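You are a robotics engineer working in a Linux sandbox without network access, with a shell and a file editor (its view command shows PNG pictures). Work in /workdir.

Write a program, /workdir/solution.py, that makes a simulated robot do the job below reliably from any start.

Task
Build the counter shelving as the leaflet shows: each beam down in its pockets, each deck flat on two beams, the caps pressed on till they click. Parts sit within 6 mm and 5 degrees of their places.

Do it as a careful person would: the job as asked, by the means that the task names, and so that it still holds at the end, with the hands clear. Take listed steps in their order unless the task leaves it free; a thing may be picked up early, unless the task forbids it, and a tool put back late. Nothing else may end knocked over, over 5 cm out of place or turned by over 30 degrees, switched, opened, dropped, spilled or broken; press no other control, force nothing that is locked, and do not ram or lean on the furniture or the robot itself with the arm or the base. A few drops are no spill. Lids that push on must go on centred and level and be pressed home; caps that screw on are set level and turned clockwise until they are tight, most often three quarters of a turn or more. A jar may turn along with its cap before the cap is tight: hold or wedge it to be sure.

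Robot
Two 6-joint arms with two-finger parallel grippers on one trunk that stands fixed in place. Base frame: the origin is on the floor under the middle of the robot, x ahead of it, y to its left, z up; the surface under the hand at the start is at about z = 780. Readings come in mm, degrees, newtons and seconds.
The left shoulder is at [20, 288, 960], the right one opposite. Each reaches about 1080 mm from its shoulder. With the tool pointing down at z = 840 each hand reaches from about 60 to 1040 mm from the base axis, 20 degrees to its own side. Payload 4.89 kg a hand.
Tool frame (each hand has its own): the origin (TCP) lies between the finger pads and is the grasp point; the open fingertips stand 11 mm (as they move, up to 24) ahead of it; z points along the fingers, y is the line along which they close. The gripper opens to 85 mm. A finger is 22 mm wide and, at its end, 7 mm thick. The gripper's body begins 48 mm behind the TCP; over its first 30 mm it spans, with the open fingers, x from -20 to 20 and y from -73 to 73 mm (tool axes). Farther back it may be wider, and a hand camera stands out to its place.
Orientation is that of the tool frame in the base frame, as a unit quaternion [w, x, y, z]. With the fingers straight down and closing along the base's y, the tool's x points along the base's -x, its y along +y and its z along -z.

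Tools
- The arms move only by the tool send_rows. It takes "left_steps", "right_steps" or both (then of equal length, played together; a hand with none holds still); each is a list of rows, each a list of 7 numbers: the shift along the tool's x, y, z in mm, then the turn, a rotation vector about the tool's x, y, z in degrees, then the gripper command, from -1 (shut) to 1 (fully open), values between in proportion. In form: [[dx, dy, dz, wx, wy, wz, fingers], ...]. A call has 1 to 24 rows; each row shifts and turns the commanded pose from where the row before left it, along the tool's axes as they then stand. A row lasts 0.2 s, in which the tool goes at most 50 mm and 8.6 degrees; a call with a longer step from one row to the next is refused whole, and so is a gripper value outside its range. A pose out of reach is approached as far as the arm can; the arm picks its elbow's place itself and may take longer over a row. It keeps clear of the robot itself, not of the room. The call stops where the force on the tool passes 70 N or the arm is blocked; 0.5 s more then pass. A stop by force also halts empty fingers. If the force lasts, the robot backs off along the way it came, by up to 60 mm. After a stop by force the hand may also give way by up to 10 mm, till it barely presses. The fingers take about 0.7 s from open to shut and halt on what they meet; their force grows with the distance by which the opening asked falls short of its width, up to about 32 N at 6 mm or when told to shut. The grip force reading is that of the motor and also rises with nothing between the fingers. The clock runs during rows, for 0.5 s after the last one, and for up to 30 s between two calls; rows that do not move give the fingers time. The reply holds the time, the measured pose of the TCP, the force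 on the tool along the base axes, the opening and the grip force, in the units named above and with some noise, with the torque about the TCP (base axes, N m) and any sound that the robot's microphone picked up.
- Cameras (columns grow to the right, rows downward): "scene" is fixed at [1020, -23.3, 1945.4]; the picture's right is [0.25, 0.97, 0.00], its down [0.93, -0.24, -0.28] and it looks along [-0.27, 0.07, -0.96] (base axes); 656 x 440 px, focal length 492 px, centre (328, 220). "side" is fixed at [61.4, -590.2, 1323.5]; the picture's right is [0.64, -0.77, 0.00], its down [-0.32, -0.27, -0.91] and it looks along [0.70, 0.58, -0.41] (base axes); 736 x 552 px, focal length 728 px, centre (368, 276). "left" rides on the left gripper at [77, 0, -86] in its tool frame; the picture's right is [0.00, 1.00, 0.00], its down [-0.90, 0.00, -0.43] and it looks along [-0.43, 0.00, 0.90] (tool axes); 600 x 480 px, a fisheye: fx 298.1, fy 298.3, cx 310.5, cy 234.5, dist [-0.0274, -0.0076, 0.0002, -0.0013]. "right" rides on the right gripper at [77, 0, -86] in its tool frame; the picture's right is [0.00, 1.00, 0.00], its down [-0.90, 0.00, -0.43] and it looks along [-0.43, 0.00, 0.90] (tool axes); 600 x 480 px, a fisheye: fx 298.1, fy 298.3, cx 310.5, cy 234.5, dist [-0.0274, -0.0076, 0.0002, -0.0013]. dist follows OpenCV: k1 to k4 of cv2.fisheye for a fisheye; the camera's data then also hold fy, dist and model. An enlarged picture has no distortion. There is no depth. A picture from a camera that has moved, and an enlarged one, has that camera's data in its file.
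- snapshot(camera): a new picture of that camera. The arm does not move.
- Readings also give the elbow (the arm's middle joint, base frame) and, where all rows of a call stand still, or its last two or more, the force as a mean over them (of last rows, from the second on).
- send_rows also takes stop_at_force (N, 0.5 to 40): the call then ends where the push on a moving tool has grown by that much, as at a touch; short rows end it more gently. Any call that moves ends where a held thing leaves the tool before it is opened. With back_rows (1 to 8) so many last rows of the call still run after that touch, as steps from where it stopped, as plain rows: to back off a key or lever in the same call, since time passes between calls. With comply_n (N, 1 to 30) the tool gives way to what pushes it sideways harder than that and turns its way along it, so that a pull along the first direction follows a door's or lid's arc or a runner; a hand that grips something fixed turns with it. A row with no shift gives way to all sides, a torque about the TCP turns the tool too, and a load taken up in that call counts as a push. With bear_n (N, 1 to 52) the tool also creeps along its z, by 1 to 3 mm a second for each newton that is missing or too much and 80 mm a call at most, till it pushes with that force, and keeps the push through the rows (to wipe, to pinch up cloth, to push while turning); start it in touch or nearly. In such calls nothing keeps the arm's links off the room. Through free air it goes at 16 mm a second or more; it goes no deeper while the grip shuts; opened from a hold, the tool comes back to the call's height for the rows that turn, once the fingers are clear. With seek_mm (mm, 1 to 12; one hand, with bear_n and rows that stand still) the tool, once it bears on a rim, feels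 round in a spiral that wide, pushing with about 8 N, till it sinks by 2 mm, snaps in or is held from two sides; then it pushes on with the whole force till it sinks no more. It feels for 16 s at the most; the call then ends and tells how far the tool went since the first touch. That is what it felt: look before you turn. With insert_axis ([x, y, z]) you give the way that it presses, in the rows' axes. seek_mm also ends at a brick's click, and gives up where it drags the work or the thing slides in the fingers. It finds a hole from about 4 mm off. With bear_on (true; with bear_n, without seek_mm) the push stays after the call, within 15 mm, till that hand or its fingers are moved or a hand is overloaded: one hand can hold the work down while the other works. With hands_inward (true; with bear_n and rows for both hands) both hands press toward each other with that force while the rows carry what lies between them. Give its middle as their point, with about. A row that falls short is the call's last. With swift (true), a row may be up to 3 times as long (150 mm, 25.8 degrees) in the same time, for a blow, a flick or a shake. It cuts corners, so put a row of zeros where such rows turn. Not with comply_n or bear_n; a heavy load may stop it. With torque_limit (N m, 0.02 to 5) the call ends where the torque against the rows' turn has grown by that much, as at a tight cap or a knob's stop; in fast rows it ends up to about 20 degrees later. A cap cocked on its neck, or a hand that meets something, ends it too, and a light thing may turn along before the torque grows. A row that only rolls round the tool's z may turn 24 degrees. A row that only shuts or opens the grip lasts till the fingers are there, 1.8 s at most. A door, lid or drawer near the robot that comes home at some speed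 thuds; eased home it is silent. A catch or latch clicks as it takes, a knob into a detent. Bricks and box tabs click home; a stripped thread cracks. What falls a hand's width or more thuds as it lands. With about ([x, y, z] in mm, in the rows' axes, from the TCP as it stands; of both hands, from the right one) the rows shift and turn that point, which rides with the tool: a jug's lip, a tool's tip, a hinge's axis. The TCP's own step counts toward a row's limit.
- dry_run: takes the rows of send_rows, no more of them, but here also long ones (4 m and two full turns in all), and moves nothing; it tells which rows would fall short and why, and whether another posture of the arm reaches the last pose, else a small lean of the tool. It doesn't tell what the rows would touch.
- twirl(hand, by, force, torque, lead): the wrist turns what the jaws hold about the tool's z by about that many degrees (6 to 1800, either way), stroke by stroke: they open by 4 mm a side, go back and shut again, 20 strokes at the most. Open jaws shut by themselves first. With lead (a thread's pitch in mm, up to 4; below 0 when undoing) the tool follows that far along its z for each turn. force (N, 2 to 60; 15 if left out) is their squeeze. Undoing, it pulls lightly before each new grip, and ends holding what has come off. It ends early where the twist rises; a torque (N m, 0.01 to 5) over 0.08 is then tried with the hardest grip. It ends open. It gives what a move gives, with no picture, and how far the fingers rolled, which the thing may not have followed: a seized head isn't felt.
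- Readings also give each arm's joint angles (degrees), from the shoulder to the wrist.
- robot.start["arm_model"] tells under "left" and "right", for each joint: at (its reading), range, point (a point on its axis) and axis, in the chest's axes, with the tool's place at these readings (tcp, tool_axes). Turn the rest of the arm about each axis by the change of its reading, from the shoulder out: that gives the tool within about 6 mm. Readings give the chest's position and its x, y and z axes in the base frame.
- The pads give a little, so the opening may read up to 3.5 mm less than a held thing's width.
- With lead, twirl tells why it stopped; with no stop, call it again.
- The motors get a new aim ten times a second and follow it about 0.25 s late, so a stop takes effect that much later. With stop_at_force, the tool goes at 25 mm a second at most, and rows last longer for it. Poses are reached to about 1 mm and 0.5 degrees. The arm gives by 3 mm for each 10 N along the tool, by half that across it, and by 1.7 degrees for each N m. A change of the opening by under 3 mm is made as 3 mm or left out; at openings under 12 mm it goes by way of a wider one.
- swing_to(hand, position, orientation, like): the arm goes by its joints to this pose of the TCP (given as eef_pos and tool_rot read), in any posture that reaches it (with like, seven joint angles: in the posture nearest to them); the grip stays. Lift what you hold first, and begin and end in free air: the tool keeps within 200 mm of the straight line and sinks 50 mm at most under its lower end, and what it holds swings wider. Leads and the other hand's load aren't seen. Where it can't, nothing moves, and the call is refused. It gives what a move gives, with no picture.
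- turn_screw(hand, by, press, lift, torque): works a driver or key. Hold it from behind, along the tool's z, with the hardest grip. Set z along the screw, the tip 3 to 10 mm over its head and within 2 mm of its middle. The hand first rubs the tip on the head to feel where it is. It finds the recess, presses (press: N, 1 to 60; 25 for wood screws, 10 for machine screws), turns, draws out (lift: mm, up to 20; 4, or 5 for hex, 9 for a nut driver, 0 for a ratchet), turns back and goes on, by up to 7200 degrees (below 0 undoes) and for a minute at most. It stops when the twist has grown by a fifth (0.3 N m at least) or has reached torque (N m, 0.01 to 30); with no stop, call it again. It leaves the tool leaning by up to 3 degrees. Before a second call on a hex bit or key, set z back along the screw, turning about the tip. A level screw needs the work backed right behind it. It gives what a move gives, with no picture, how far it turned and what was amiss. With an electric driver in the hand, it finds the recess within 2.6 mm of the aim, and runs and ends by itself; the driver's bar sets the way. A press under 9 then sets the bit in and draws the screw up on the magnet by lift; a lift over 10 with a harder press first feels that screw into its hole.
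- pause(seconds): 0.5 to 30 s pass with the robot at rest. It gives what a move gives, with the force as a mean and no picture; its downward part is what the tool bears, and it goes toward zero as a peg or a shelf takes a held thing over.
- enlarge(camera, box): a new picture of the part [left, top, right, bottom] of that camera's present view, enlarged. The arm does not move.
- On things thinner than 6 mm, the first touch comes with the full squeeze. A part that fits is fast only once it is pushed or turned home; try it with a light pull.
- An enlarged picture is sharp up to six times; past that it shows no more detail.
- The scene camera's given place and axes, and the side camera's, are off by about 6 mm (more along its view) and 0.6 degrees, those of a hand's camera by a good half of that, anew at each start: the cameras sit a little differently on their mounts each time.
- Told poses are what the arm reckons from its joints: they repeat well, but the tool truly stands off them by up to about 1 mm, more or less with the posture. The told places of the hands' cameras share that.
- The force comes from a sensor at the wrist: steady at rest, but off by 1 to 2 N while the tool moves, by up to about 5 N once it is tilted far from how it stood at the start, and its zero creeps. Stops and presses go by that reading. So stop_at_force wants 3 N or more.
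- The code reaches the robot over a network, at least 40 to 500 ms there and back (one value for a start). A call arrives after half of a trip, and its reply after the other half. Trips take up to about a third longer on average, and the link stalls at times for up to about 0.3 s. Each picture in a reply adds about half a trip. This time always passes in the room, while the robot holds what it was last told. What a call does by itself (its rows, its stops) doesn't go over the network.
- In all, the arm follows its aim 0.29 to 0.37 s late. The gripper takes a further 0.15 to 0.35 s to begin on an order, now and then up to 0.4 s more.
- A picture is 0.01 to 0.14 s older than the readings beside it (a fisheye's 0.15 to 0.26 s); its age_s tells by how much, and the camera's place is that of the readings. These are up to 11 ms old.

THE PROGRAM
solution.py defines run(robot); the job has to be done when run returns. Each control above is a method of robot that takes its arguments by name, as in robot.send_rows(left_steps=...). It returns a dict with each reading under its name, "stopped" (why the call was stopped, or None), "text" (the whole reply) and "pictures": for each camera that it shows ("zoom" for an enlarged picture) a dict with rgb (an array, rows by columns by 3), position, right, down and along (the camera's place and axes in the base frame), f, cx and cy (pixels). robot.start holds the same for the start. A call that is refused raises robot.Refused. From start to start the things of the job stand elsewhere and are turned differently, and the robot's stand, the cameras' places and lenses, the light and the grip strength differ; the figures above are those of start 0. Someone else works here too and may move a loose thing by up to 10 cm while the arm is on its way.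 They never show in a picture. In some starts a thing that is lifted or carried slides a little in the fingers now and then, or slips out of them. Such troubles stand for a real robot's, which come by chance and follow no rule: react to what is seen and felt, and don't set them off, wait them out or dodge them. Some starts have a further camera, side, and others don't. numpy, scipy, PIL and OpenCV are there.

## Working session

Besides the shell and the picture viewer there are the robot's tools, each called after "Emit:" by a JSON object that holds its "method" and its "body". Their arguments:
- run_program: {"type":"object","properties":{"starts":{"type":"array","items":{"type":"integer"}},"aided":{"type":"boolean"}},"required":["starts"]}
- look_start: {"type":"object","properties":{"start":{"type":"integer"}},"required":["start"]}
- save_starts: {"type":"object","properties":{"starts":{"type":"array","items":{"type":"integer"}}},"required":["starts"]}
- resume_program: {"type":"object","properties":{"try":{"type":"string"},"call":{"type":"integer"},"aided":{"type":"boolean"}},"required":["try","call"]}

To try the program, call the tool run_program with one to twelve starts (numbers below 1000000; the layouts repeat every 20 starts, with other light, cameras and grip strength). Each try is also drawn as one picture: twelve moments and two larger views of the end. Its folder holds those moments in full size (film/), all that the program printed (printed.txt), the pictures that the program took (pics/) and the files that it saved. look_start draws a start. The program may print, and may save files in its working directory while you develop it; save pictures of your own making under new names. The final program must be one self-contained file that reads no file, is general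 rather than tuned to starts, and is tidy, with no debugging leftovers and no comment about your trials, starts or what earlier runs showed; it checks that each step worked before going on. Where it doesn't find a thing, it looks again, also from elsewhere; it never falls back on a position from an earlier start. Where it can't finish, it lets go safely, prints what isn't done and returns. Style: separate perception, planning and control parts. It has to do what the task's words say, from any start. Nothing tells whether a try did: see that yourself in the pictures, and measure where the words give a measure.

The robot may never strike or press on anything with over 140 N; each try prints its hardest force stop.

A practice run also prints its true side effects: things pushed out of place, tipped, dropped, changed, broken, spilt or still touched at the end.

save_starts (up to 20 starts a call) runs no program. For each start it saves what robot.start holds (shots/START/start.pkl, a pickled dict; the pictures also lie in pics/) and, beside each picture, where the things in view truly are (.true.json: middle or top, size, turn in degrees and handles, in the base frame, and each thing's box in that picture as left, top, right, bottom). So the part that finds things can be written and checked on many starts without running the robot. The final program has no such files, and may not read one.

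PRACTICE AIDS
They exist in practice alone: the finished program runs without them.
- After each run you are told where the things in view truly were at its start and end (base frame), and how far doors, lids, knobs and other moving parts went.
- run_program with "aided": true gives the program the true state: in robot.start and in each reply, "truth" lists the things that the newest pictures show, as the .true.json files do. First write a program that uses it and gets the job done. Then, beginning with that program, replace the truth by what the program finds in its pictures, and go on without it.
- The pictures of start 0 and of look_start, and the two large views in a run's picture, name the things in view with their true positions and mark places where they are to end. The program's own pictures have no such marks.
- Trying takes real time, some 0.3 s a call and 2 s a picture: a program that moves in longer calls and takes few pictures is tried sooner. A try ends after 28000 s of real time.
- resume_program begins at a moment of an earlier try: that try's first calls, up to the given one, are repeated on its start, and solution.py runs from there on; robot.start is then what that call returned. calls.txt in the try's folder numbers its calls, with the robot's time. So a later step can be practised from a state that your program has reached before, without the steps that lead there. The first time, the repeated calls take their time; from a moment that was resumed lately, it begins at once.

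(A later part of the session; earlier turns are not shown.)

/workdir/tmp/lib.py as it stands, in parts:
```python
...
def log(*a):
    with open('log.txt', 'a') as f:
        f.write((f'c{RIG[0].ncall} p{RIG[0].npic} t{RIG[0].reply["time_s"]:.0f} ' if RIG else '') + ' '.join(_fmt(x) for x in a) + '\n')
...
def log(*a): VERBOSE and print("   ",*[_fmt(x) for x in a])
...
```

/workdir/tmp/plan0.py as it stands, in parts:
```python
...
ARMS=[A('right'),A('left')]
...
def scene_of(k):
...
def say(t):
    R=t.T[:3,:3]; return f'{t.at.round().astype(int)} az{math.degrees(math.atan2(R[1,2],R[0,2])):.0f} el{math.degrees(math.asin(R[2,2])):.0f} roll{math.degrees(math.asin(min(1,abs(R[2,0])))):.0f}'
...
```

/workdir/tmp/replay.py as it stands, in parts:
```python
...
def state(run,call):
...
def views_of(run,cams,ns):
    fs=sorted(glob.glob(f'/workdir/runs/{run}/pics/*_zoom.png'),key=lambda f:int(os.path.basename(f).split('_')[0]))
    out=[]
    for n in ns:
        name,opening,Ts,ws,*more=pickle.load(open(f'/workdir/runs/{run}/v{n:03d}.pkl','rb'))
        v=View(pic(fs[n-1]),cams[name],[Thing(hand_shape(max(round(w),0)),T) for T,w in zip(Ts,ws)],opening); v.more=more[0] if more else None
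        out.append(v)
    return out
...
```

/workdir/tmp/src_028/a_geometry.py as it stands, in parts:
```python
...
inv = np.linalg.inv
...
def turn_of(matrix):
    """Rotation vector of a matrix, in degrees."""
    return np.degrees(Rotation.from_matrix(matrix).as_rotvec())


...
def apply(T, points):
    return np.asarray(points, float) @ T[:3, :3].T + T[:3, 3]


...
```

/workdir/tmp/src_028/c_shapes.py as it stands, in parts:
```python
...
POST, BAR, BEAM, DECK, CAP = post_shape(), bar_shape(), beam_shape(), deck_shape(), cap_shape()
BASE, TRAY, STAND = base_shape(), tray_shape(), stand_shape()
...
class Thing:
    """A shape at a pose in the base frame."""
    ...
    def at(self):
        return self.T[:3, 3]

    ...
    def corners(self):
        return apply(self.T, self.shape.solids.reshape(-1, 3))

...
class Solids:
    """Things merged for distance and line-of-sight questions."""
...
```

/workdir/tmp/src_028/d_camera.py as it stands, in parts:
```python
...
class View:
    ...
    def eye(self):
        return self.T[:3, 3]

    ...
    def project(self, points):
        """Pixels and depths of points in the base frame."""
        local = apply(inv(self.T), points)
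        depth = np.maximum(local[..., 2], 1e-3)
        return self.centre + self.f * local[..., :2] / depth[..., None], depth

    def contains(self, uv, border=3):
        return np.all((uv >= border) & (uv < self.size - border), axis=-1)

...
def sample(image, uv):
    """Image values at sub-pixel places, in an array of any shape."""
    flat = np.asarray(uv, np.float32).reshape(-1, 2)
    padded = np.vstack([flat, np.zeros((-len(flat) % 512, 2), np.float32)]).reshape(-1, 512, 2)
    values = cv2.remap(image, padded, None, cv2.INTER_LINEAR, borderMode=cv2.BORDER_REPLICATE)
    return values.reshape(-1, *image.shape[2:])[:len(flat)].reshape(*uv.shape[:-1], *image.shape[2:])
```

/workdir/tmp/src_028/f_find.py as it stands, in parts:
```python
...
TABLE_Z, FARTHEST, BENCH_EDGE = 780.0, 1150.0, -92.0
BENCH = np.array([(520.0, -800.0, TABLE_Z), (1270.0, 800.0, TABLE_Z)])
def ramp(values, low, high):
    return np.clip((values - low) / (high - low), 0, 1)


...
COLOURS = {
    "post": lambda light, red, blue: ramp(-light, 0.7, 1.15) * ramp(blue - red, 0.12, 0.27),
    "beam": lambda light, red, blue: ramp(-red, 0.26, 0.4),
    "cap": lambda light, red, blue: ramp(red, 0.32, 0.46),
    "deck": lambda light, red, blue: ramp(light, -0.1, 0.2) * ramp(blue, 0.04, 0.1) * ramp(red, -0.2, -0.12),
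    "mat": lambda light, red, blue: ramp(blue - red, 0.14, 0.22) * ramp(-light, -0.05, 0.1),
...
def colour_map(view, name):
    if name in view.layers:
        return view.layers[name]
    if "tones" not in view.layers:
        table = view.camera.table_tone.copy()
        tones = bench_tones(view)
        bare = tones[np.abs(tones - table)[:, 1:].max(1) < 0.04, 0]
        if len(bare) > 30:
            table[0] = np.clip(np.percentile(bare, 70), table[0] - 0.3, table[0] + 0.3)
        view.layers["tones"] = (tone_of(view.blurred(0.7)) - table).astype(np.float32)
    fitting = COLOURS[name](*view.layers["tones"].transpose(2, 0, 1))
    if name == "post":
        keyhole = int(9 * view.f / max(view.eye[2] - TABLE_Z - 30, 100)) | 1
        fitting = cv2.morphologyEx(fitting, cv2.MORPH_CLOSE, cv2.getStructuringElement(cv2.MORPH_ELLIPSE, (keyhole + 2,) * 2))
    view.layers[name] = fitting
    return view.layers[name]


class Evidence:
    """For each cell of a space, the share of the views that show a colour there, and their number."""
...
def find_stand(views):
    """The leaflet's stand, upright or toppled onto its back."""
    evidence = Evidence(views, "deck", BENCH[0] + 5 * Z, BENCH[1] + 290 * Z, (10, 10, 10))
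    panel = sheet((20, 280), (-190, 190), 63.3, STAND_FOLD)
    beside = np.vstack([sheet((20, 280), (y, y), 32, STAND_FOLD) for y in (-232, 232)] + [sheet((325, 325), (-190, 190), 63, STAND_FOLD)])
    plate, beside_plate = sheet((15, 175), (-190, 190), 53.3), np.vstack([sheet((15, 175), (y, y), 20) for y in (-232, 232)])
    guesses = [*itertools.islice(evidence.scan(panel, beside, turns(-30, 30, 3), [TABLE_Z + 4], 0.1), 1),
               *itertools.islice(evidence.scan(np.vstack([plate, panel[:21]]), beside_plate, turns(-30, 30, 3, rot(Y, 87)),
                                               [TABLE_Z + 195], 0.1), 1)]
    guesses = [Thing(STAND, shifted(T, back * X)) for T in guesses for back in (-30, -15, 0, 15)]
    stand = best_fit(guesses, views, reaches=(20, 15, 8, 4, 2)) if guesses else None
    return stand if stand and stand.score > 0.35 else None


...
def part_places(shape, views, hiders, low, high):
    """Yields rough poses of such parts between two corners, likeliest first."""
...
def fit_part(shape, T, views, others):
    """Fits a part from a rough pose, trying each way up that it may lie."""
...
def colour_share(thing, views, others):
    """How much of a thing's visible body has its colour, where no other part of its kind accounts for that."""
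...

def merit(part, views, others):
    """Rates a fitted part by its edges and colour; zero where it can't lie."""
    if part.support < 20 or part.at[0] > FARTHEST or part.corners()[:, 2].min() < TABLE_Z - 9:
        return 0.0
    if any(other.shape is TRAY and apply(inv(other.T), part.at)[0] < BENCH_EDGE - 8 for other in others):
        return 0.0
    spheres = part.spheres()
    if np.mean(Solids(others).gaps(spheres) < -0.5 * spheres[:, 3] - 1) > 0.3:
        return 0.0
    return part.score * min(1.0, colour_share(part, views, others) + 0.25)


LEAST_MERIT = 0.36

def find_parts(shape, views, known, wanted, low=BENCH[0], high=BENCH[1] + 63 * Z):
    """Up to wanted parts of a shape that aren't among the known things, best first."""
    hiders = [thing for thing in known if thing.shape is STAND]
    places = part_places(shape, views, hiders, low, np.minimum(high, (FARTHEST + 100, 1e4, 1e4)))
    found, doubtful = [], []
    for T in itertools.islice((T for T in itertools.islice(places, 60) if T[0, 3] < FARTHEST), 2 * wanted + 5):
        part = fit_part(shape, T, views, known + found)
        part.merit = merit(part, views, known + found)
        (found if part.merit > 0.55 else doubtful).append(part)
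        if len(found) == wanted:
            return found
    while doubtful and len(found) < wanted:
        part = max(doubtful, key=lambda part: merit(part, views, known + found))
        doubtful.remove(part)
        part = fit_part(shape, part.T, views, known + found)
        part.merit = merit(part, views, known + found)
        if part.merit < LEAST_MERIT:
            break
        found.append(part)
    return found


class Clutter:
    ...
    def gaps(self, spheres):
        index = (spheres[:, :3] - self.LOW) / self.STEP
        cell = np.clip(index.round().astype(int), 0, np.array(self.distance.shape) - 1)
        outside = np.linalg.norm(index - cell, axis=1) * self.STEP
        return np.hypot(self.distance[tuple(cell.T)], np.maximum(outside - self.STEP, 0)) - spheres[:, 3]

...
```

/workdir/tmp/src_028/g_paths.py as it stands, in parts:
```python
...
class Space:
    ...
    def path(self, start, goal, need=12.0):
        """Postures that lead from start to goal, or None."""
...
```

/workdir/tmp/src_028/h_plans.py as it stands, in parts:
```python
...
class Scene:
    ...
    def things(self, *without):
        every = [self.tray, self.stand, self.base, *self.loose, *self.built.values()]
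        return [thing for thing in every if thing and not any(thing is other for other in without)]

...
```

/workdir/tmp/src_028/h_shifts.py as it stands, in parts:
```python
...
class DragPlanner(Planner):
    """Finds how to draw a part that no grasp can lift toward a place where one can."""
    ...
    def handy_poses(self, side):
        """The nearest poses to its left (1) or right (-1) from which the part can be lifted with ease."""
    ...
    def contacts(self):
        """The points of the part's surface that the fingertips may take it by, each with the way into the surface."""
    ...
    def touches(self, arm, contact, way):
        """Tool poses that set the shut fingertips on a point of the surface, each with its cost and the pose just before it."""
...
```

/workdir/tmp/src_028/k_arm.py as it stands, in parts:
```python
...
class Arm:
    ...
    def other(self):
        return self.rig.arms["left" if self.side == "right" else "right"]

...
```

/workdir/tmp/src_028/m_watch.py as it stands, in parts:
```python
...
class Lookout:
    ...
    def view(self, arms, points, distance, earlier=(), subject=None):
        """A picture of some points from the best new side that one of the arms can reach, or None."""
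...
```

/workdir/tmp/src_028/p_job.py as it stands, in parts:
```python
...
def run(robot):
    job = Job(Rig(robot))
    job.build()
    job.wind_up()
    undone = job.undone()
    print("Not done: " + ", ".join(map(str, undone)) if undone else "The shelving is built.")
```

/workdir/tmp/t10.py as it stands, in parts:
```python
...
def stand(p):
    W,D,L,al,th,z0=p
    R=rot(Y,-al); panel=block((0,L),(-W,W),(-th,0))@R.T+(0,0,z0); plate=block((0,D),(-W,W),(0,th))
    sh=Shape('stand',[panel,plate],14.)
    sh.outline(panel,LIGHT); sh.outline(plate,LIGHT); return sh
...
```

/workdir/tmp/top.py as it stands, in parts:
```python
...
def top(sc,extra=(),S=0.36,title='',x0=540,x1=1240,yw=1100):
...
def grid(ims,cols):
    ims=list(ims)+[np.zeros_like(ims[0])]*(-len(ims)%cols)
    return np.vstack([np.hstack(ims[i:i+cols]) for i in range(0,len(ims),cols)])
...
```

```bash
cd /workdir; cat src/e_fit.py
```

```text
# ---------------------------------------------------------------- perception: fitting shapes to edges

class Sighting:
    """The edge points of a thing that one view should show, matched to the edges in its picture."""

    def __init__(self, view, thing, hiders):
        self.view = view
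        edges, R = thing.shape.edges, thing.T[:3, :3]
        points = apply(thing.T, edges[:, :3])
        uv, depth = view.project(points)
        sight = (view.eye - points) @ R
        sight /= np.linalg.norm(sight, axis=1, keepdims=True)
        one, two = (sight * edges[:, 6:9]).sum(1), (sight * edges[:, 9:12]).sum(1)
        shown = np.where(edges[:, 18] > 0, one * two < 0, np.minimum(one, two) > np.where(one == two, 0.25, 0)) & view.contains(uv, 4) & (depth > 25)
        shown &= (edges[:, 19] == 0) | (edges[:, 19] * one * view.f / depth > 3)
        shown &= np.abs((sight * edges[:, 3:6]).sum(1)) < 0.96
        shown[shown] = ~hiders.hide(view.eye, points[shown])
        self.edges = edges[shown]

    def match(self, T, reach):
        """Looks up to reach (mm) across each edge. Sets the offsets (mm), their weights and their gradients."""
        view, edges, R = self.view, self.edges, T[:3, :3]
        self.points = apply(T, edges[:, :3])
        uv, depth = view.project(self.points)
        along = view.project(self.points + edges[:, 3:6] @ R.T)[0] - uv
        outward = view.project(self.points + edges[:, 12:15] @ R.T)[0] - uv
        along /= np.maximum(np.linalg.norm(along, axis=1, keepdims=True), 1e-9)
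        normal = along[:, ::-1] * (1, -1)
        normal *= np.where((normal * outward).sum(1) < 0, -1, 1)[:, None]
        self.pixel = float(np.median(depth)) / view.f
        span = max(reach / self.pixel, 2.0)
        step = max(span / 10, 0.7)
        offsets = np.arange(-math.ceil(span / step) - 2, math.ceil(span / step) + 3) * step
        places = uv[:, None] + offsets[:, None] * normal[:, None]
        image = view.blurred(0.7 if step < 1.2 else 1.5)
        sideways = along[:, None] * min(1.2 / self.pixel, 4.0)
        profile = sum(sample(image, places + k * sideways) for k in (-1, 0, 1))
        profile = np.log(profile) if span > 5 else profile / profile.mean(1, keepdims=True)
        change = profile[:, :-2] - profile[:, 2:]
        contrast = edges[:, None, 15:18]
        response = np.where(contrast.any(2), (change * contrast).sum(2), np.abs(change).mean(2))
        peak = (response[:, 1:-1] >= response[:, :-2]) & (response[:, 1:-1] > response[:, 2:])
        strength = np.maximum(response[:, 1:-1], 0) * peak
        strength = strength ** 2 / (strength ** 2 + 0.06 ** 2) * strength ** 0.3
        best = np.argmax(strength * (1 - 0.5 * (offsets[2:-2] / offsets[-1]) ** 2), axis=1)
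        rows = np.arange(len(best))
        before, top, after = (response[rows, best + k] for k in range(3))
        fraction = np.clip(0.5 * (before - after) / np.minimum(before - 2 * top + after, -1e-9), -0.5, 0.5)
        self.weight = peak[rows, best] * np.maximum(top, 0) ** 2 / (top ** 2 + 0.06 ** 2)
        self.offset = (offsets[best + 2] + fraction * step) * depth / view.f
        slope = -((uv - view.centre) * normal).sum(1, keepdims=True) / view.f
        self.gradient = np.hstack([normal, slope]) @ view.T[:3, :3].T

    def jacobian(self, centre):
        """Change of the offsets with a shift (mm) of the thing and a turn (degrees) about the centre."""
        return np.hstack([self.gradient, np.cross(self.points - centre, self.gradient) * (math.pi / 180)])


def sightings_of(thing, views, others):
    points = apply(thing.T, thing.shape.edges[::3, :3])
    found = [Sighting(view, thing, Solids([thing, *others, *view.blockers])) for view in views
             if view.contains(view.project(points)[0]).any()]
    return [s for s in found if len(s.edges) >= 4]


def shown_edges(thing, views, others):
    return sum(len(s.edges) for s in sightings_of(thing, views, others))


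FREE = np.array([30.0, 30.0, 30.0, 20.0, 20.0, 20.0])


def fit(thing, views, others=(), reaches=(6, 3, 1.5, 1), slack=FREE):
    """Moves a thing till its edges lie on those in the views.

    slack tells how far it may shift (mm) along and turn (degrees) about its own axes. The result's
    score is the share of its visible edge points that were found; its support is their number."""
    T, sightings = thing.T, []
    for stage, reach in enumerate(reaches):
        if stage % 2 == 0:
            sightings = sightings_of(Thing(thing.shape, T), views, others)
        if not sightings:
            return Thing(thing.shape, thing.T, 0.0)
        for s in sightings:
            s.match(T, reach)
        J = np.vstack([s.jacobian(T[:3, 3]) for s in sightings])
        J = np.hstack([J[:, :3] @ T[:3, :3], J[:, 3:] @ T[:3, :3]])
        offset, weight = (np.concatenate([getattr(s, name) for s in sightings]) for name in ("offset", "weight"))
        noise = np.concatenate([np.full(len(s.offset), math.hypot(0.25, 0.6 * s.pixel)) for s in sightings])
        back = inv(T) @ thing.T
        pull, step = np.r_[back[:3, 3], turn_of(back[:3, :3])] / slack ** 2, np.zeros(6)
        for scale in np.geomspace(max(reach, 1.0), max(reach / 4, 0.4), 5):
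            w = weight / (1 + ((offset - J @ step) / np.maximum(scale, noise)) ** 2) ** 2 / (3 * noise) ** 2
            step = np.linalg.solve((J.T * w) @ J + np.diag(slack ** -2.0), (J.T * w) @ offset + pull)
        T = T @ pose(step[:3], rot_vec(step[3:]))
    found = weight * np.exp(-0.5 * ((offset - J @ step) / (1.8 * noise)) ** 2)
    return Thing(thing.shape, T, float(found.sum() / (len(found) + 3)), float(found.sum()))


def slid(thing, views, others, axis, shifts):
    """The shift along one of its axes at which most of a thing's cross edges are met, and their number."""
    counts = np.zeros(len(shifts))
    for s in sightings_of(thing, views, others):
        edges = s.edges[np.abs(s.edges[:, 3:6] @ axis) < 0.8]
        if len(edges):
            s.edges = np.tile(edges, (len(shifts), 1))
            s.edges[:, :3] += np.repeat(shifts, len(edges))[:, None] * axis
            s.match(thing.T, 2.0)
            counts += (s.weight * np.exp(-0.5 * (s.offset / 1.5) ** 2)).reshape(len(shifts), -1).sum(1) - 0.3 * len(edges)
    return counts.max(), Thing(thing.shape, thing.T @ pose(shifts[counts.argmax()] * axis))


def best_fit(guesses, views, others=(), reaches=(6, 3, 1.5, 1), slack=FREE):
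    return max((fit(guess, views, others, reaches, slack) for guess in guesses), key=lambda thing: thing.score)


# ---------------------------------------------------------------- perception: camera calibration

def ray_gaps(eye_a, rays_a, eye_b, rays_b):
    """How far two rays pass each other, and their lengths to that place."""
    across, base = np.cross(rays_a, rays_b), eye_b - eye_a
    square = np.maximum((across ** 2).sum(1), 1e-9)
    lengths = [(np.cross(base, rays) * across).sum(1) / square for rays in (rays_b, rays_a)]
    return (base * across).sum(1) / np.sqrt(square), *lengths


def feature_pairs(views):
    """Pixels that show the same spot in two views."""
    sift, matcher, features, pairs = cv2.SIFT_create(1200, contrastThreshold=0.015), cv2.BFMatcher(), [], []
    for view in views:
        clear = 1 - cv2.dilate(view.covered(view.blockers), np.ones((15, 15), np.uint8))
        points, marks = sift.detectAndCompute(cv2.cvtColor(view.rgb, cv2.COLOR_RGB2GRAY), clear)
        features.append((np.array([p.pt for p in points]) - 0.25, marks))
    for (a, (uv_a, marks_a)), (b, (uv_b, marks_b)) in itertools.combinations(zip(views, features), 2):
        if min(len(uv_a), len(uv_b)) < 10 or np.linalg.norm(a.eye - b.eye) < 60:
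            continue
        good = [(m.queryIdx, m.trainIdx) for m, n in matcher.knnMatch(marks_a, marks_b, k=2) if m.distance < 0.75 * n.distance]
        if len(good) >= 8:
            at_a, at_b = uv_a[[i for i, _ in good]], uv_b[[j for _, j in good]]
            miss, *lengths = ray_gaps(a.eye, a.rays(at_a), b.eye, b.rays(at_b))
            keep = np.flatnonzero((np.abs(miss) < 20) & (np.min(lengths, 0) > 120) & (np.max(lengths, 0) < 800))
            keep = keep[::1 + len(keep) // 60]
            if len(keep) >= 6:
                pairs.append((a, at_a[keep], b, at_b[keep]))
    return pairs


def finger_offset(views):
    """Where the TCP lies in the frame of the camera that took these views, all with the hand wide open."""
    steady = copy.copy(views[0])
    steady.rgb, steady.told = np.mean([view.rgb for view in views], 0), CAMERA_MOUNT
    steady.layers, steady.blockers = {}, []
    shape = finger_shape()
    guesses = [Thing(shape, pose(shift)) for shift in itertools.product((-5, 0, 5), (-4, 0, 4), (-6, 0, 6))]
    fingers = best_fit(guesses, [steady], reaches=(4, 3, 2, 1, 0.6), slack=np.array([8, 8, 8, 0.02, 0.02, 0.02]))
    if fingers.score < 0.5:
        raise Trouble("a hand's camera doesn't show its fingers")
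    return apply(inv(steady.T), fingers.at - 7 * Z)


def calibrate(views):
    """Corrects the cameras' told places, so that the views agree with each other and with the fingers."""
    cameras = list(dict.fromkeys(view.camera for view in views))
    seen = [finger_offset([view for view in views if view.camera is camera]) for camera in cameras]
    told, pairs = apply(inv(CAMERA_MOUNT), -7 * Z), feature_pairs(views)

    def misses(turns):
        for camera, turn, offset in zip(cameras, turns.reshape(-1, 3), seen):
            camera.correction = pose(told - rot_vec(turn) @ offset, rot_vec(turn))
        terms = [turns * 1.5]
        for a, at_a, b, at_b in pairs:
            miss, length_a, length_b = ray_gaps(a.eye, a.rays(at_a), b.eye, b.rays(at_b))
            terms.append(miss * 900 / np.clip(length_a + length_b, 500, 2000))
        return np.concatenate(terms)

    turns = np.full(3 * len(cameras), 1e-3)
    for scale in (3.0, 1.0, 0.6):
        turns = optimize.least_squares(misses, turns, loss="cauchy", f_scale=scale, max_nfev=20).x
    misses(turns)
```

```bash
cd /workdir/tmp; export OMP_NUM_THREADS=1; cat > w1.py <<'EOF'
from replay import *
for run,ns,c in(('028_start114',range(1,13),60),('028_start101',range(1,13),60)):
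    sc,cams=state(run,max(c,min(int(f.split('_c')[-1][:-4]) for f in glob.glob(f'/workdir/runs/{run}/state_c*.pkl'))))
    n=int([l for l in open(f'/workdir/runs/{run}/log.txt') if 'found' in l][0].split()[1][1:])
    V=views_of(run,cams,range(1,n+1)); known=[t for t in sc.things() if t.shape is not DECK]
    print(run,n,[c.table_tone for c in cams.values()])
    found=[]
    for T in itertools.islice(part_places(DECK,V,[sc.stand],BENCH[0],np.minimum(BENCH[1]+63*Z,(1250,1e4,1e4))),10):
        p=fit_part(DECK,T,V,known+found); m=merit(p,V,known+found)
        print(T[:3,3].round(),turn_of(T[:3,:3]).round(),'->',p.at.round(),round(p.score,2),round(colour_share(p,V,known+found),2),round(m,2))
        if m>.55: found.append(p)
    ims=[]
    for v in V:
        uv=v.project(np.array([[700,375,810.]]))[0]
        if v.contains(uv)[0] and len(ims)<6: ims+=[v.rgb[:,:,::-1].astype(np.uint8),cv2.cvtColor((colour_map(v,'deck')*255).astype(np.uint8),cv2.COLOR_GRAY2BGR)]
    cv2.imwrite(f'm{1+(run[-1]=="1")}.png',np.vstack([np.hstack([cv2.resize(i,(400,400)) for i in ims[k::2]]) for k in(0,1)]))
EOF
python3 w1.py
```

```text
028_start114 12 [array([ 4.44,  0.08, -0.16], dtype=float32), array([ 4.67,  0.06, -0.16], dtype=float32)]
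[752. 100. 773.] [0. 0. 0.] -> [753. 102. 756.] 0.86 0.0 0.0
[752. 200. 773.] [0. 0. 0.] -> [757. 203. 759.] 0.62 0.0 0.0
[752.  24. 773.] [0. 0. 0.] -> [749.  24. 757.] 0.88 0.0 0.0
[960. 412. 794.] [ 0.  0. 24.] -> [960. 410. 792.] 0.73 0.96 0.73
[1192.   72.  780.] [  0.   0. 172.] -> [1193.   69.  778.] 0.33 0.7 0.0
[616. 712. 773.] [0. 0. 0.] -> [613. 714. 772.] 0.25 0.95 0.0
[748. -56. 773.] [0. 0. 0.] -> [748. -58. 757.] 0.9 0.0 0.0
[640. 736. 787.] [  0.   0. 172.] -> [642. 733. 783.] 0.31 0.39 0.2
[1180. -100.  801.] [ 0.  0. 16.] -> [1180.  -99.  805.] 0.29 0.72 0.0
[1196.  256.  780.] [  0.   0. 168.] -> [1202.  256.  787.] 0.3 0.52 0.0
028_start101 12 [array([ 4.81, -0.01, -0.12], dtype=float32), array([ 4.96,  0.02, -0.12], dtype=float32)]
[936. 144. 794.] [0. 0. 0.] -> [938. 142. 784.] 0.17 0.77 0.17
[932. -96. 787.] [0. 0. 0.] -> [933. -97. 788.] 0.21 0.83 0.21
[932.  -8. 794.] [0. 0. 0.] -> [936. -10. 782.] 0.19 0.0 0.0
[936. 224. 801.] [0. 0. 0.] -> [936. 222. 789.] 0.24 0.48 0.17
[1188. -272.  787.] [  0.   0. 176.] -> [1180. -275.  791.] 0.31 0.54 0.0
[936.  60. 780.] [0. 0. 0.] -> [940.  58. 779.] 0.15 0.79 0.0
[620. 704. 780.] [  0.   0. 172.] -> [618. 709. 783.] 0.22 0.83 0.22
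[888. 388. 794.] [ 0.  0. 68.] -> [889. 387. 795.] 0.8 0.68 0.74
[1192.  404.  787.] [0. 0. 4.] -> [1193.  405.  794.] 0.38 0.43 0.0
[720. 768. 773.] [  0.   0. 136.] -> [719. 765. 774.] 0.39 0.57 0.0
```

View /workdir/tmp/m1.png

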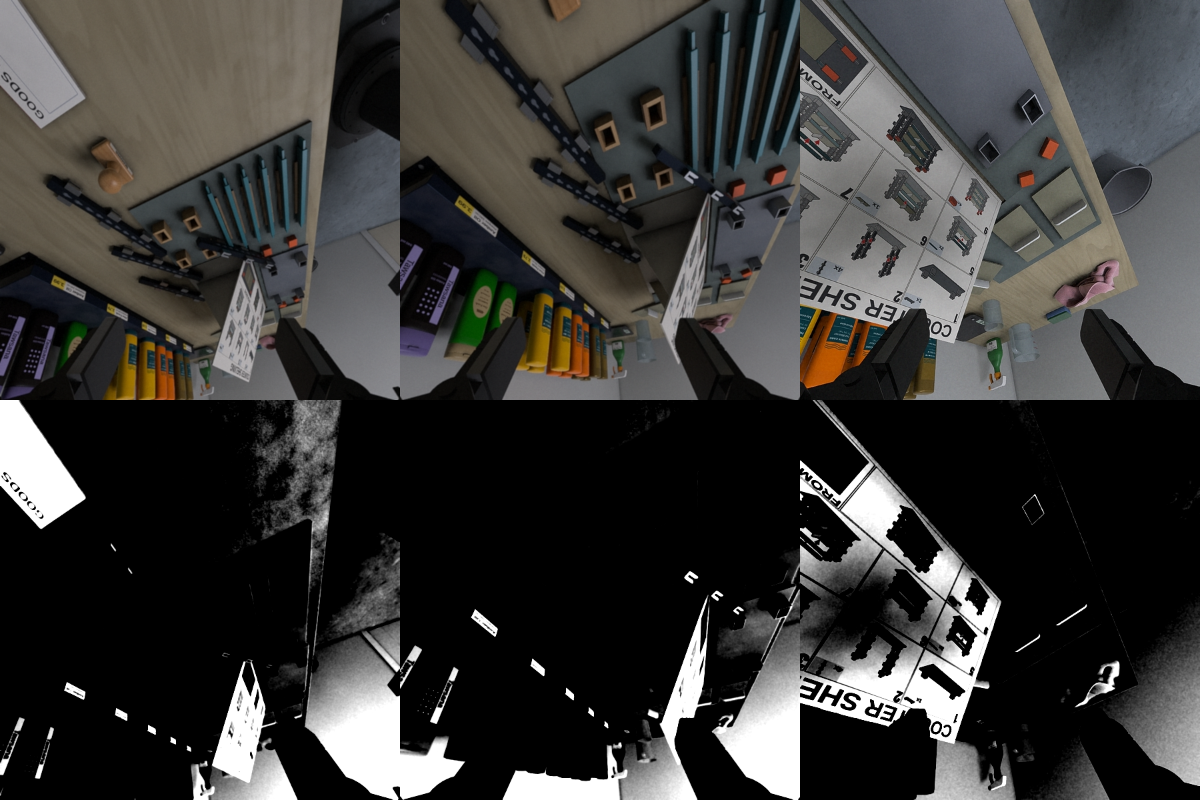

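```bash
cd /workdir/tmp; export OMP_NUM_THREADS=1; cat > w1.py <<'EOF'
from replay import *
ims=[]
for run,at in(('028_start114',(649,375,815)),('028_start101',(622,366,815))):
    sc,cams=state(run,min(int(f.split('_c')[-1][:-4]) for f in glob.glob(f'/workdir/runs/{run}/state_c*.pkl')))
    V=views_of(run,cams,range(1,13)); at=np.array(at,float)
    for n,T in enumerate(itertools.islice(part_places(DECK,V,[sc.stand],BENCH[0],np.minimum(BENCH[1]+63*Z,(1250,1e4,1e4))),80)):
        if np.linalg.norm((T[:3,3]-at)[:2])<40: print(run,n,T[:3,3])
    row=[]
    for v in V:
        uv=v.project(at[None])[0]
        if v.contains(uv)[0] and len(row)<6:
            c=lambda im: cv2.resize(cv2.getRectSubPix(im,(160,160),tuple(map(float,uv[0]))),(200,200))
            row.append(np.vstack([c(np.ascontiguousarray(v.rgb[:,:,::-1]).astype(np.uint8)),c(cv2.cvtColor((colour_map(v,'deck')*255).astype(np.uint8),cv2.COLOR_GRAY2BGR))]))
            print(sample(v.layers['tones'],v.project(np.array([at+(0,0,13),at+(0,40,-10),at+(0,0,3)]))[0]).round(2).ravel())
    ims.append(np.hstack(row+[row[0]*0]*(6-len(row))))
cv2.imwrite('m1.png',np.vstack(ims))
EOF
python3 w1.py; grep -n -A14 '^DECK\|^def deck' ../src/c_shapes.py | head -50
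```

```text
028_start114 17 [648. 372. 794.]
[-0.74 -0.03  0.12 -0.23 -0.07  0.14 -0.15 -0.07  0.14]
[ 0.15 -0.05  0.1   0.04 -0.07  0.15 -0.07 -0.06  0.15]
[ 0.19 -0.07  0.15 -0.13 -0.05  0.05 -0.44 -0.07  0.12]
[ 0.29 -0.07  0.15 -0.04 -0.05  0.05 -0.14 -0.07  0.16]
[ 0.62 -0.08  0.19  0.08 -0.07  0.06  0.05 -0.07  0.14]
[ 0.4  -0.07  0.15 -0.04 -0.05  0.05 -0.24 -0.06  0.11]
028_start101 16 [624. 368. 794.]
[ 0.02 -0.04  0.09 -0.48 -0.06  0.13 -0.31 -0.06  0.14]
[-0.06 -0.05  0.08 -0.22 -0.07  0.14 -0.35 -0.07  0.14]
[ 0.34 -0.05  0.11 -0.09 -0.06  0.04 -0.4  -0.07  0.11]
[ 0.45 -0.05  0.12 -0.01 -0.06  0.05 -0.22 -0.1   0.13]
[ 0.17 -0.06  0.12 -0.06 -0.06  0.06  0.31 -0.05  0.14]
[ 0.06 -0.06  0.12 -0.18 -0.05  0.05 -0.26 -0.06  0.13]
135:def deck_shape():
136-    """Origin in the middle of the plate's underside, x along the deck, z up."""
137-    plate, handle, cleats = box(84, 44, (0, 4)), box(2.5, 38, (4, 30)), box(70, 35, (-DECK_CLEAT, 0))
138-    shape = Shape("deck", [plate, handle, cleats], 7.0)
139-    shape.patch(plate[[1, 3, 7, 5]], Z, ANY)
140-    for s in (-1, 1):
141-        shape.line((2.4 * s, -32, 30), (2.4 * s, 32, 30), Z, Z, s * X, LIGHT, False)
142-        shape.line((2.5 * s, -38, 4), (2.5 * s, 38, 4), s * X, s * X, -Z, ANY, False)
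143-    shape.spheres = np.vstack([fill(box(84, 44, (-2, 6)), 4), fill(handle, 2.5)])
144-    shape.coloured = shape.spheres[:, 2] > 26
145-    return shape
146-
147-
148-def cap_shape():
149-    """Origin in the middle, x along the long side, z toward the closed top."""
```

View /workdir/tmp/m1.png

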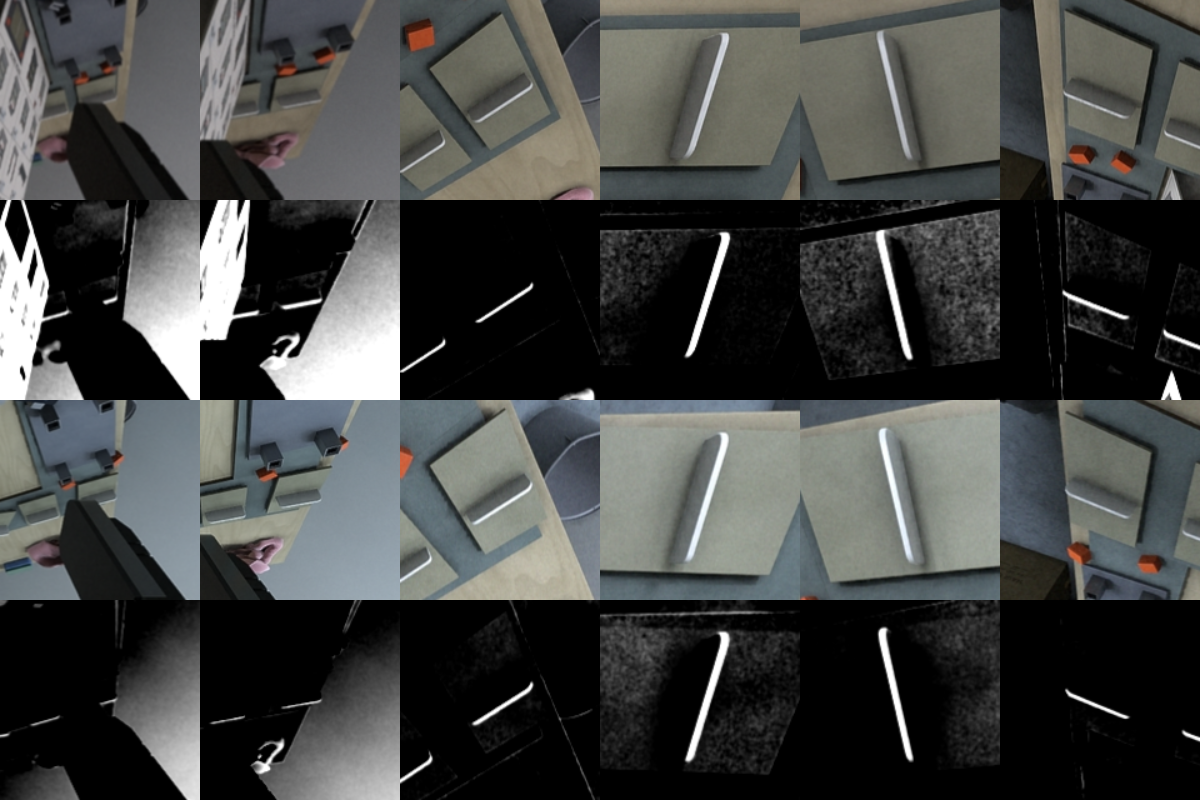

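```bash
cd /workdir; python3 - <<'EOF'
p='src/f_find.py'; s=open(p).read()
s=s.replace('''    "deck": lambda light, red, blue: ramp(light, -0.1, 0.2)''','''    "white": lambda light, red, blue: ramp(light, -0.1, 0.2)''')
s=s.replace('''    fitting = COLOURS[name](*view.layers["tones"].transpose(2, 0, 1))
    if name == "post":
        keyhole = int(9 * view.f / max(view.eye[2] - TABLE_Z - 30, 100)) | 1
        fitting = cv2.morphologyEx(fitting, cv2.MORPH_CLOSE, cv2.getStructuringElement(cv2.MORPH_ELLIPSE, (keyhole + 2,) * 2))
''','''    fitting = COLOURS["white" if name == "deck" else name](*view.layers["tones"].transpose(2, 0, 1))
    if name in ("post", "deck"):
        # A post's keyholes count as post; of all that is white, only thin strips count as a deck's handle.
        size = (int((9 if name == "post" else 16) * view.f / max(view.eye[2] - TABLE_Z - 30, 100)) | 1) + 2
        kernel = cv2.getStructuringElement(cv2.MORPH_ELLIPSE, (size, size))
        fitting = cv2.morphologyEx(fitting, cv2.MORPH_CLOSE if name == "post" else cv2.MORPH_TOPHAT, kernel)
''')
s=s.replace('Evidence(views, "deck", BENCH[0] + 5 * Z','Evidence(views, "white", BENCH[0] + 5 * Z')
old=s[s.index('def merit(part'):s.index('LEAST_MERIT = ')]
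new='''def can_lie(part, others, slack=0.0):
    """Whether a part is on the bench and not inside other things, given that its pose is off by up to slack."""
    if part.at[0] > FARTHEST or part.corners()[:, 2].min() < TABLE_Z - 9 - slack:
        return False
    if any(other.shape is TRAY and apply(inv(other.T), part.at)[0] < BENCH_EDGE - 8 - slack for other in others):
        return False
    spheres = part.spheres()
    return np.mean(Solids(others).gaps(spheres) < -0.5 * spheres[:, 3] - 1 - slack) <= 0.3


def merit(part, views, others):
    """Rates a fitted part by its edges and colour; zero where it can't lie."""
    if part.support < 20 or not can_lie(part, others):
        return 0.0
    return part.score * min(1.0, colour_share(part, views, others) + 0.25)


'''
s=s.replace(old,new)
s=s.replace('''    for T in itertools.islice((T for T in itertools.islice(places, 60) if T[0, 3] < FARTHEST), 2 * wanted + 5):
''','''    places = (T for T in itertools.islice(places, 80) if can_lie(Thing(shape, T), known + found, 6.0))
    for T in itertools.islice(places, 2 * wanted + (20 if shape is DECK else 5)):
''')
open(p,'w').write(s)
EOF
grep -n '"deck"' src/*.py; cd tmp; export OMP_NUM_THREADS=1; cat > w1.py <<'EOF'
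from replay import *
def job(run):
    sc,cams=state(run,min(int(f.split('_c')[-1][:-4]) for f in glob.glob(f'/workdir/runs/{run}/state_c*.pkl')))
    V=views_of(run,cams,range(1,13)); known=[t for t in sc.things() if t.shape is not DECK]; t0=time.time()
    rank=[n for n,T in enumerate(itertools.islice(part_places(DECK,V,[sc.stand],BENCH[0],np.minimum(BENCH[1]+63*Z,(1250,1e4,1e4))),80)) if 560<T[0,3]<1000 and 300<T[1,3]<560 and T[2,3]>783]
    F=find_parts(DECK,V,known,4)
    return run,rank,[(p.at.round(),round(p.merit,2)) for p in F],round(time.time()-t0)
from multiprocessing import Pool
cv2.setNumThreads(1)
for r in Pool(2).imap(job,[os.path.basename(d) for d in sorted(glob.glob('/workdir/runs/028_*'))]): print(*r)
EOF
python3 w1.py; cat > w2.py <<'EOF'
from replay import *
from top import top,grid
ims=[]
for run,c,k in(('028_start101',288,1),('028_start113',239,13)):
    sc,cams=state(run,c); s0=scene_of(k)
    print(run,[say(p) for p in sc.loose if p.shape is POST],sc.stand.T[:3,3],turn_of(sc.stand.T[:3,:3]),'| was',[say(p) for p in s0.loose if p.shape is POST and p.at[0]>950],s0.stand.T[:3,3],turn_of(s0.stand.T[:3,:3]))
    ims+=[top(sc,S=.4)[0],top(s0,S=.4)[0]]
    for p in [p for p in sc.loose if p.shape is POST]:
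        pl=DragPlanner(sc,p,ARMS); H=[pl.handy_poses(s) for s in(1,-1)]
        print(say(p),[len(h) for h in H],[(c.round().astype(int).tolist(),w.round(1).tolist(),len([t for a in ARMS for t in pl.touches(a,c,w)])) for c,w in pl.contacts() if any(t for a in ARMS for t in pl.touches(a,c,w))])
cv2.imwrite('m1.png',grid(ims,2))
EOF
python3 w2.py
```

```text
src/c_shapes.py:138:    shape = Shape("deck", [plate, handle, cleats], 7.0)
src/f_find.py:60:    fitting = COLOURS["white" if name == "deck" else name](*view.layers["tones"].transpose(2, 0, 1))
src/f_find.py:61:    if name in ("post", "deck"):
src/i_views.py:12:VIEW_DISTANCE = {"post": 230.0, "beam": 200.0, "deck": 210.0, "cap": 170.0}
028_start101 [3, 6, 11] [(array([889., 387., 795.]), 0.74), (array([761., 376., 795.]), 0.77), (array([623., 367., 795.]), 0.61)] 4
028_start104 [0, 13, 17] [(array([928., 444., 791.]), 0.75), (array([765., 374., 795.]), 0.8), (array([649., 374., 795.]), 0.8)] 4
028_start111 [1, 6, 17] [(array([947., 407., 792.]), 0.74), (array([761., 375., 795.]), 0.85), (array([651., 374., 796.]), 0.82)] 4
028_start113 [0, 7, 10, 19] [(array([968., 360., 792.]), 0.77), (array([815., 375., 795.]), 0.84), (array([699., 375., 795.]), 0.85)] 4
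028_start114 [0, 13, 16] [(array([960., 410., 792.]), 0.73), (array([765., 374., 796.]), 0.81), (array([650., 374., 796.]), 0.79)] 4
028_start118 [0, 9, 11, 15] [(array([947., 430., 791.]), 0.78), (array([761., 477., 795.]), 0.84), (array([647., 476., 795.]), 0.78)] 5
028_start101 ['[1010 -112  787] az95 el0 roll0', '[ 964 -234  790] az83 el0 roll11'] [928.47  47.11 974.81] [ 0.63 87.12 -0.94] | was ['[ 965 -234  791] az83 el0 roll13', '[1010 -113  788] az95 el1 roll0'] [929.3   46.12 975.02] [ 0.62 87.14 -0.75]
[1010 -112  787] az95 el0 roll0 [0, 0] [([1019, -224, 794], [-0.0, -0.0, -1.0], 50), ([1017, -207, 794], [-0.0, -0.0, -1.0], 37), ([1016, -187, 794], [-0.0, -0.0, -1.0], 20), ([1014, -162, 794], [-0.0, -0.0, -1.0], 11), ([1012, -137, 794], [-0.0, -0.0, -1.0], 4), ([1029, -224, 787], [-1.0, -0.1, 0.0], 25), ([1020, -237, 787], [-0.1, 1.0, 0.0], 45), ([1026, -186, 787], [-1.0, -0.1, 0.0], 11), ([1023, -149, 787], [-1.0, -0.1, 0.0], 6)]
[ 964 -234  790] az83 el0 roll11 [0, 4] [([960, -347, 790], [-1.0, 0.1, 0.0], 51), ([948, -358, 791], [0.1, 1.0, 0.0], 41), ([965, -309, 790], [-1.0, 0.1, 0.0], 66), ([949, -270, 790], [1.0, -0.1, -0.0], 5), ([970, -273, 790], [-1.0, 0.1, 0.0], 22), ([974, -235, 790], [-1.0, 0.1, 0.0], 8), ([979, -197, 790], [-1.0, 0.1, 0.0], 2)]
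028_start113 ['[1037  -99  789] az-46 el-1 roll1'] [800.83  50.45 784.45] [ 0.08  0.15 -0.53] | was ['[ 974 -206  914] az-118 el90 roll0', '[1035  -98  791] az-45 el-1 roll2'] [799.7   51.27 786.68] [-0.03  0.08 -0.49]
[1037  -99  789] az-46 el-1 roll1 [0, 0] [([1089, -153, 794], [-0.0, -0.0, -1.0], 4), ([1044, -92, 789], [-0.7, -0.7, 0.0], 1), ([1029, -106, 789], [0.7, 0.7, -0.0], 14), ([1082, -160, 787], [0.7, 0.7, -0.0], 24), ([1108, -187, 787], [0.7, 0.7, -0.0], 9)]
```

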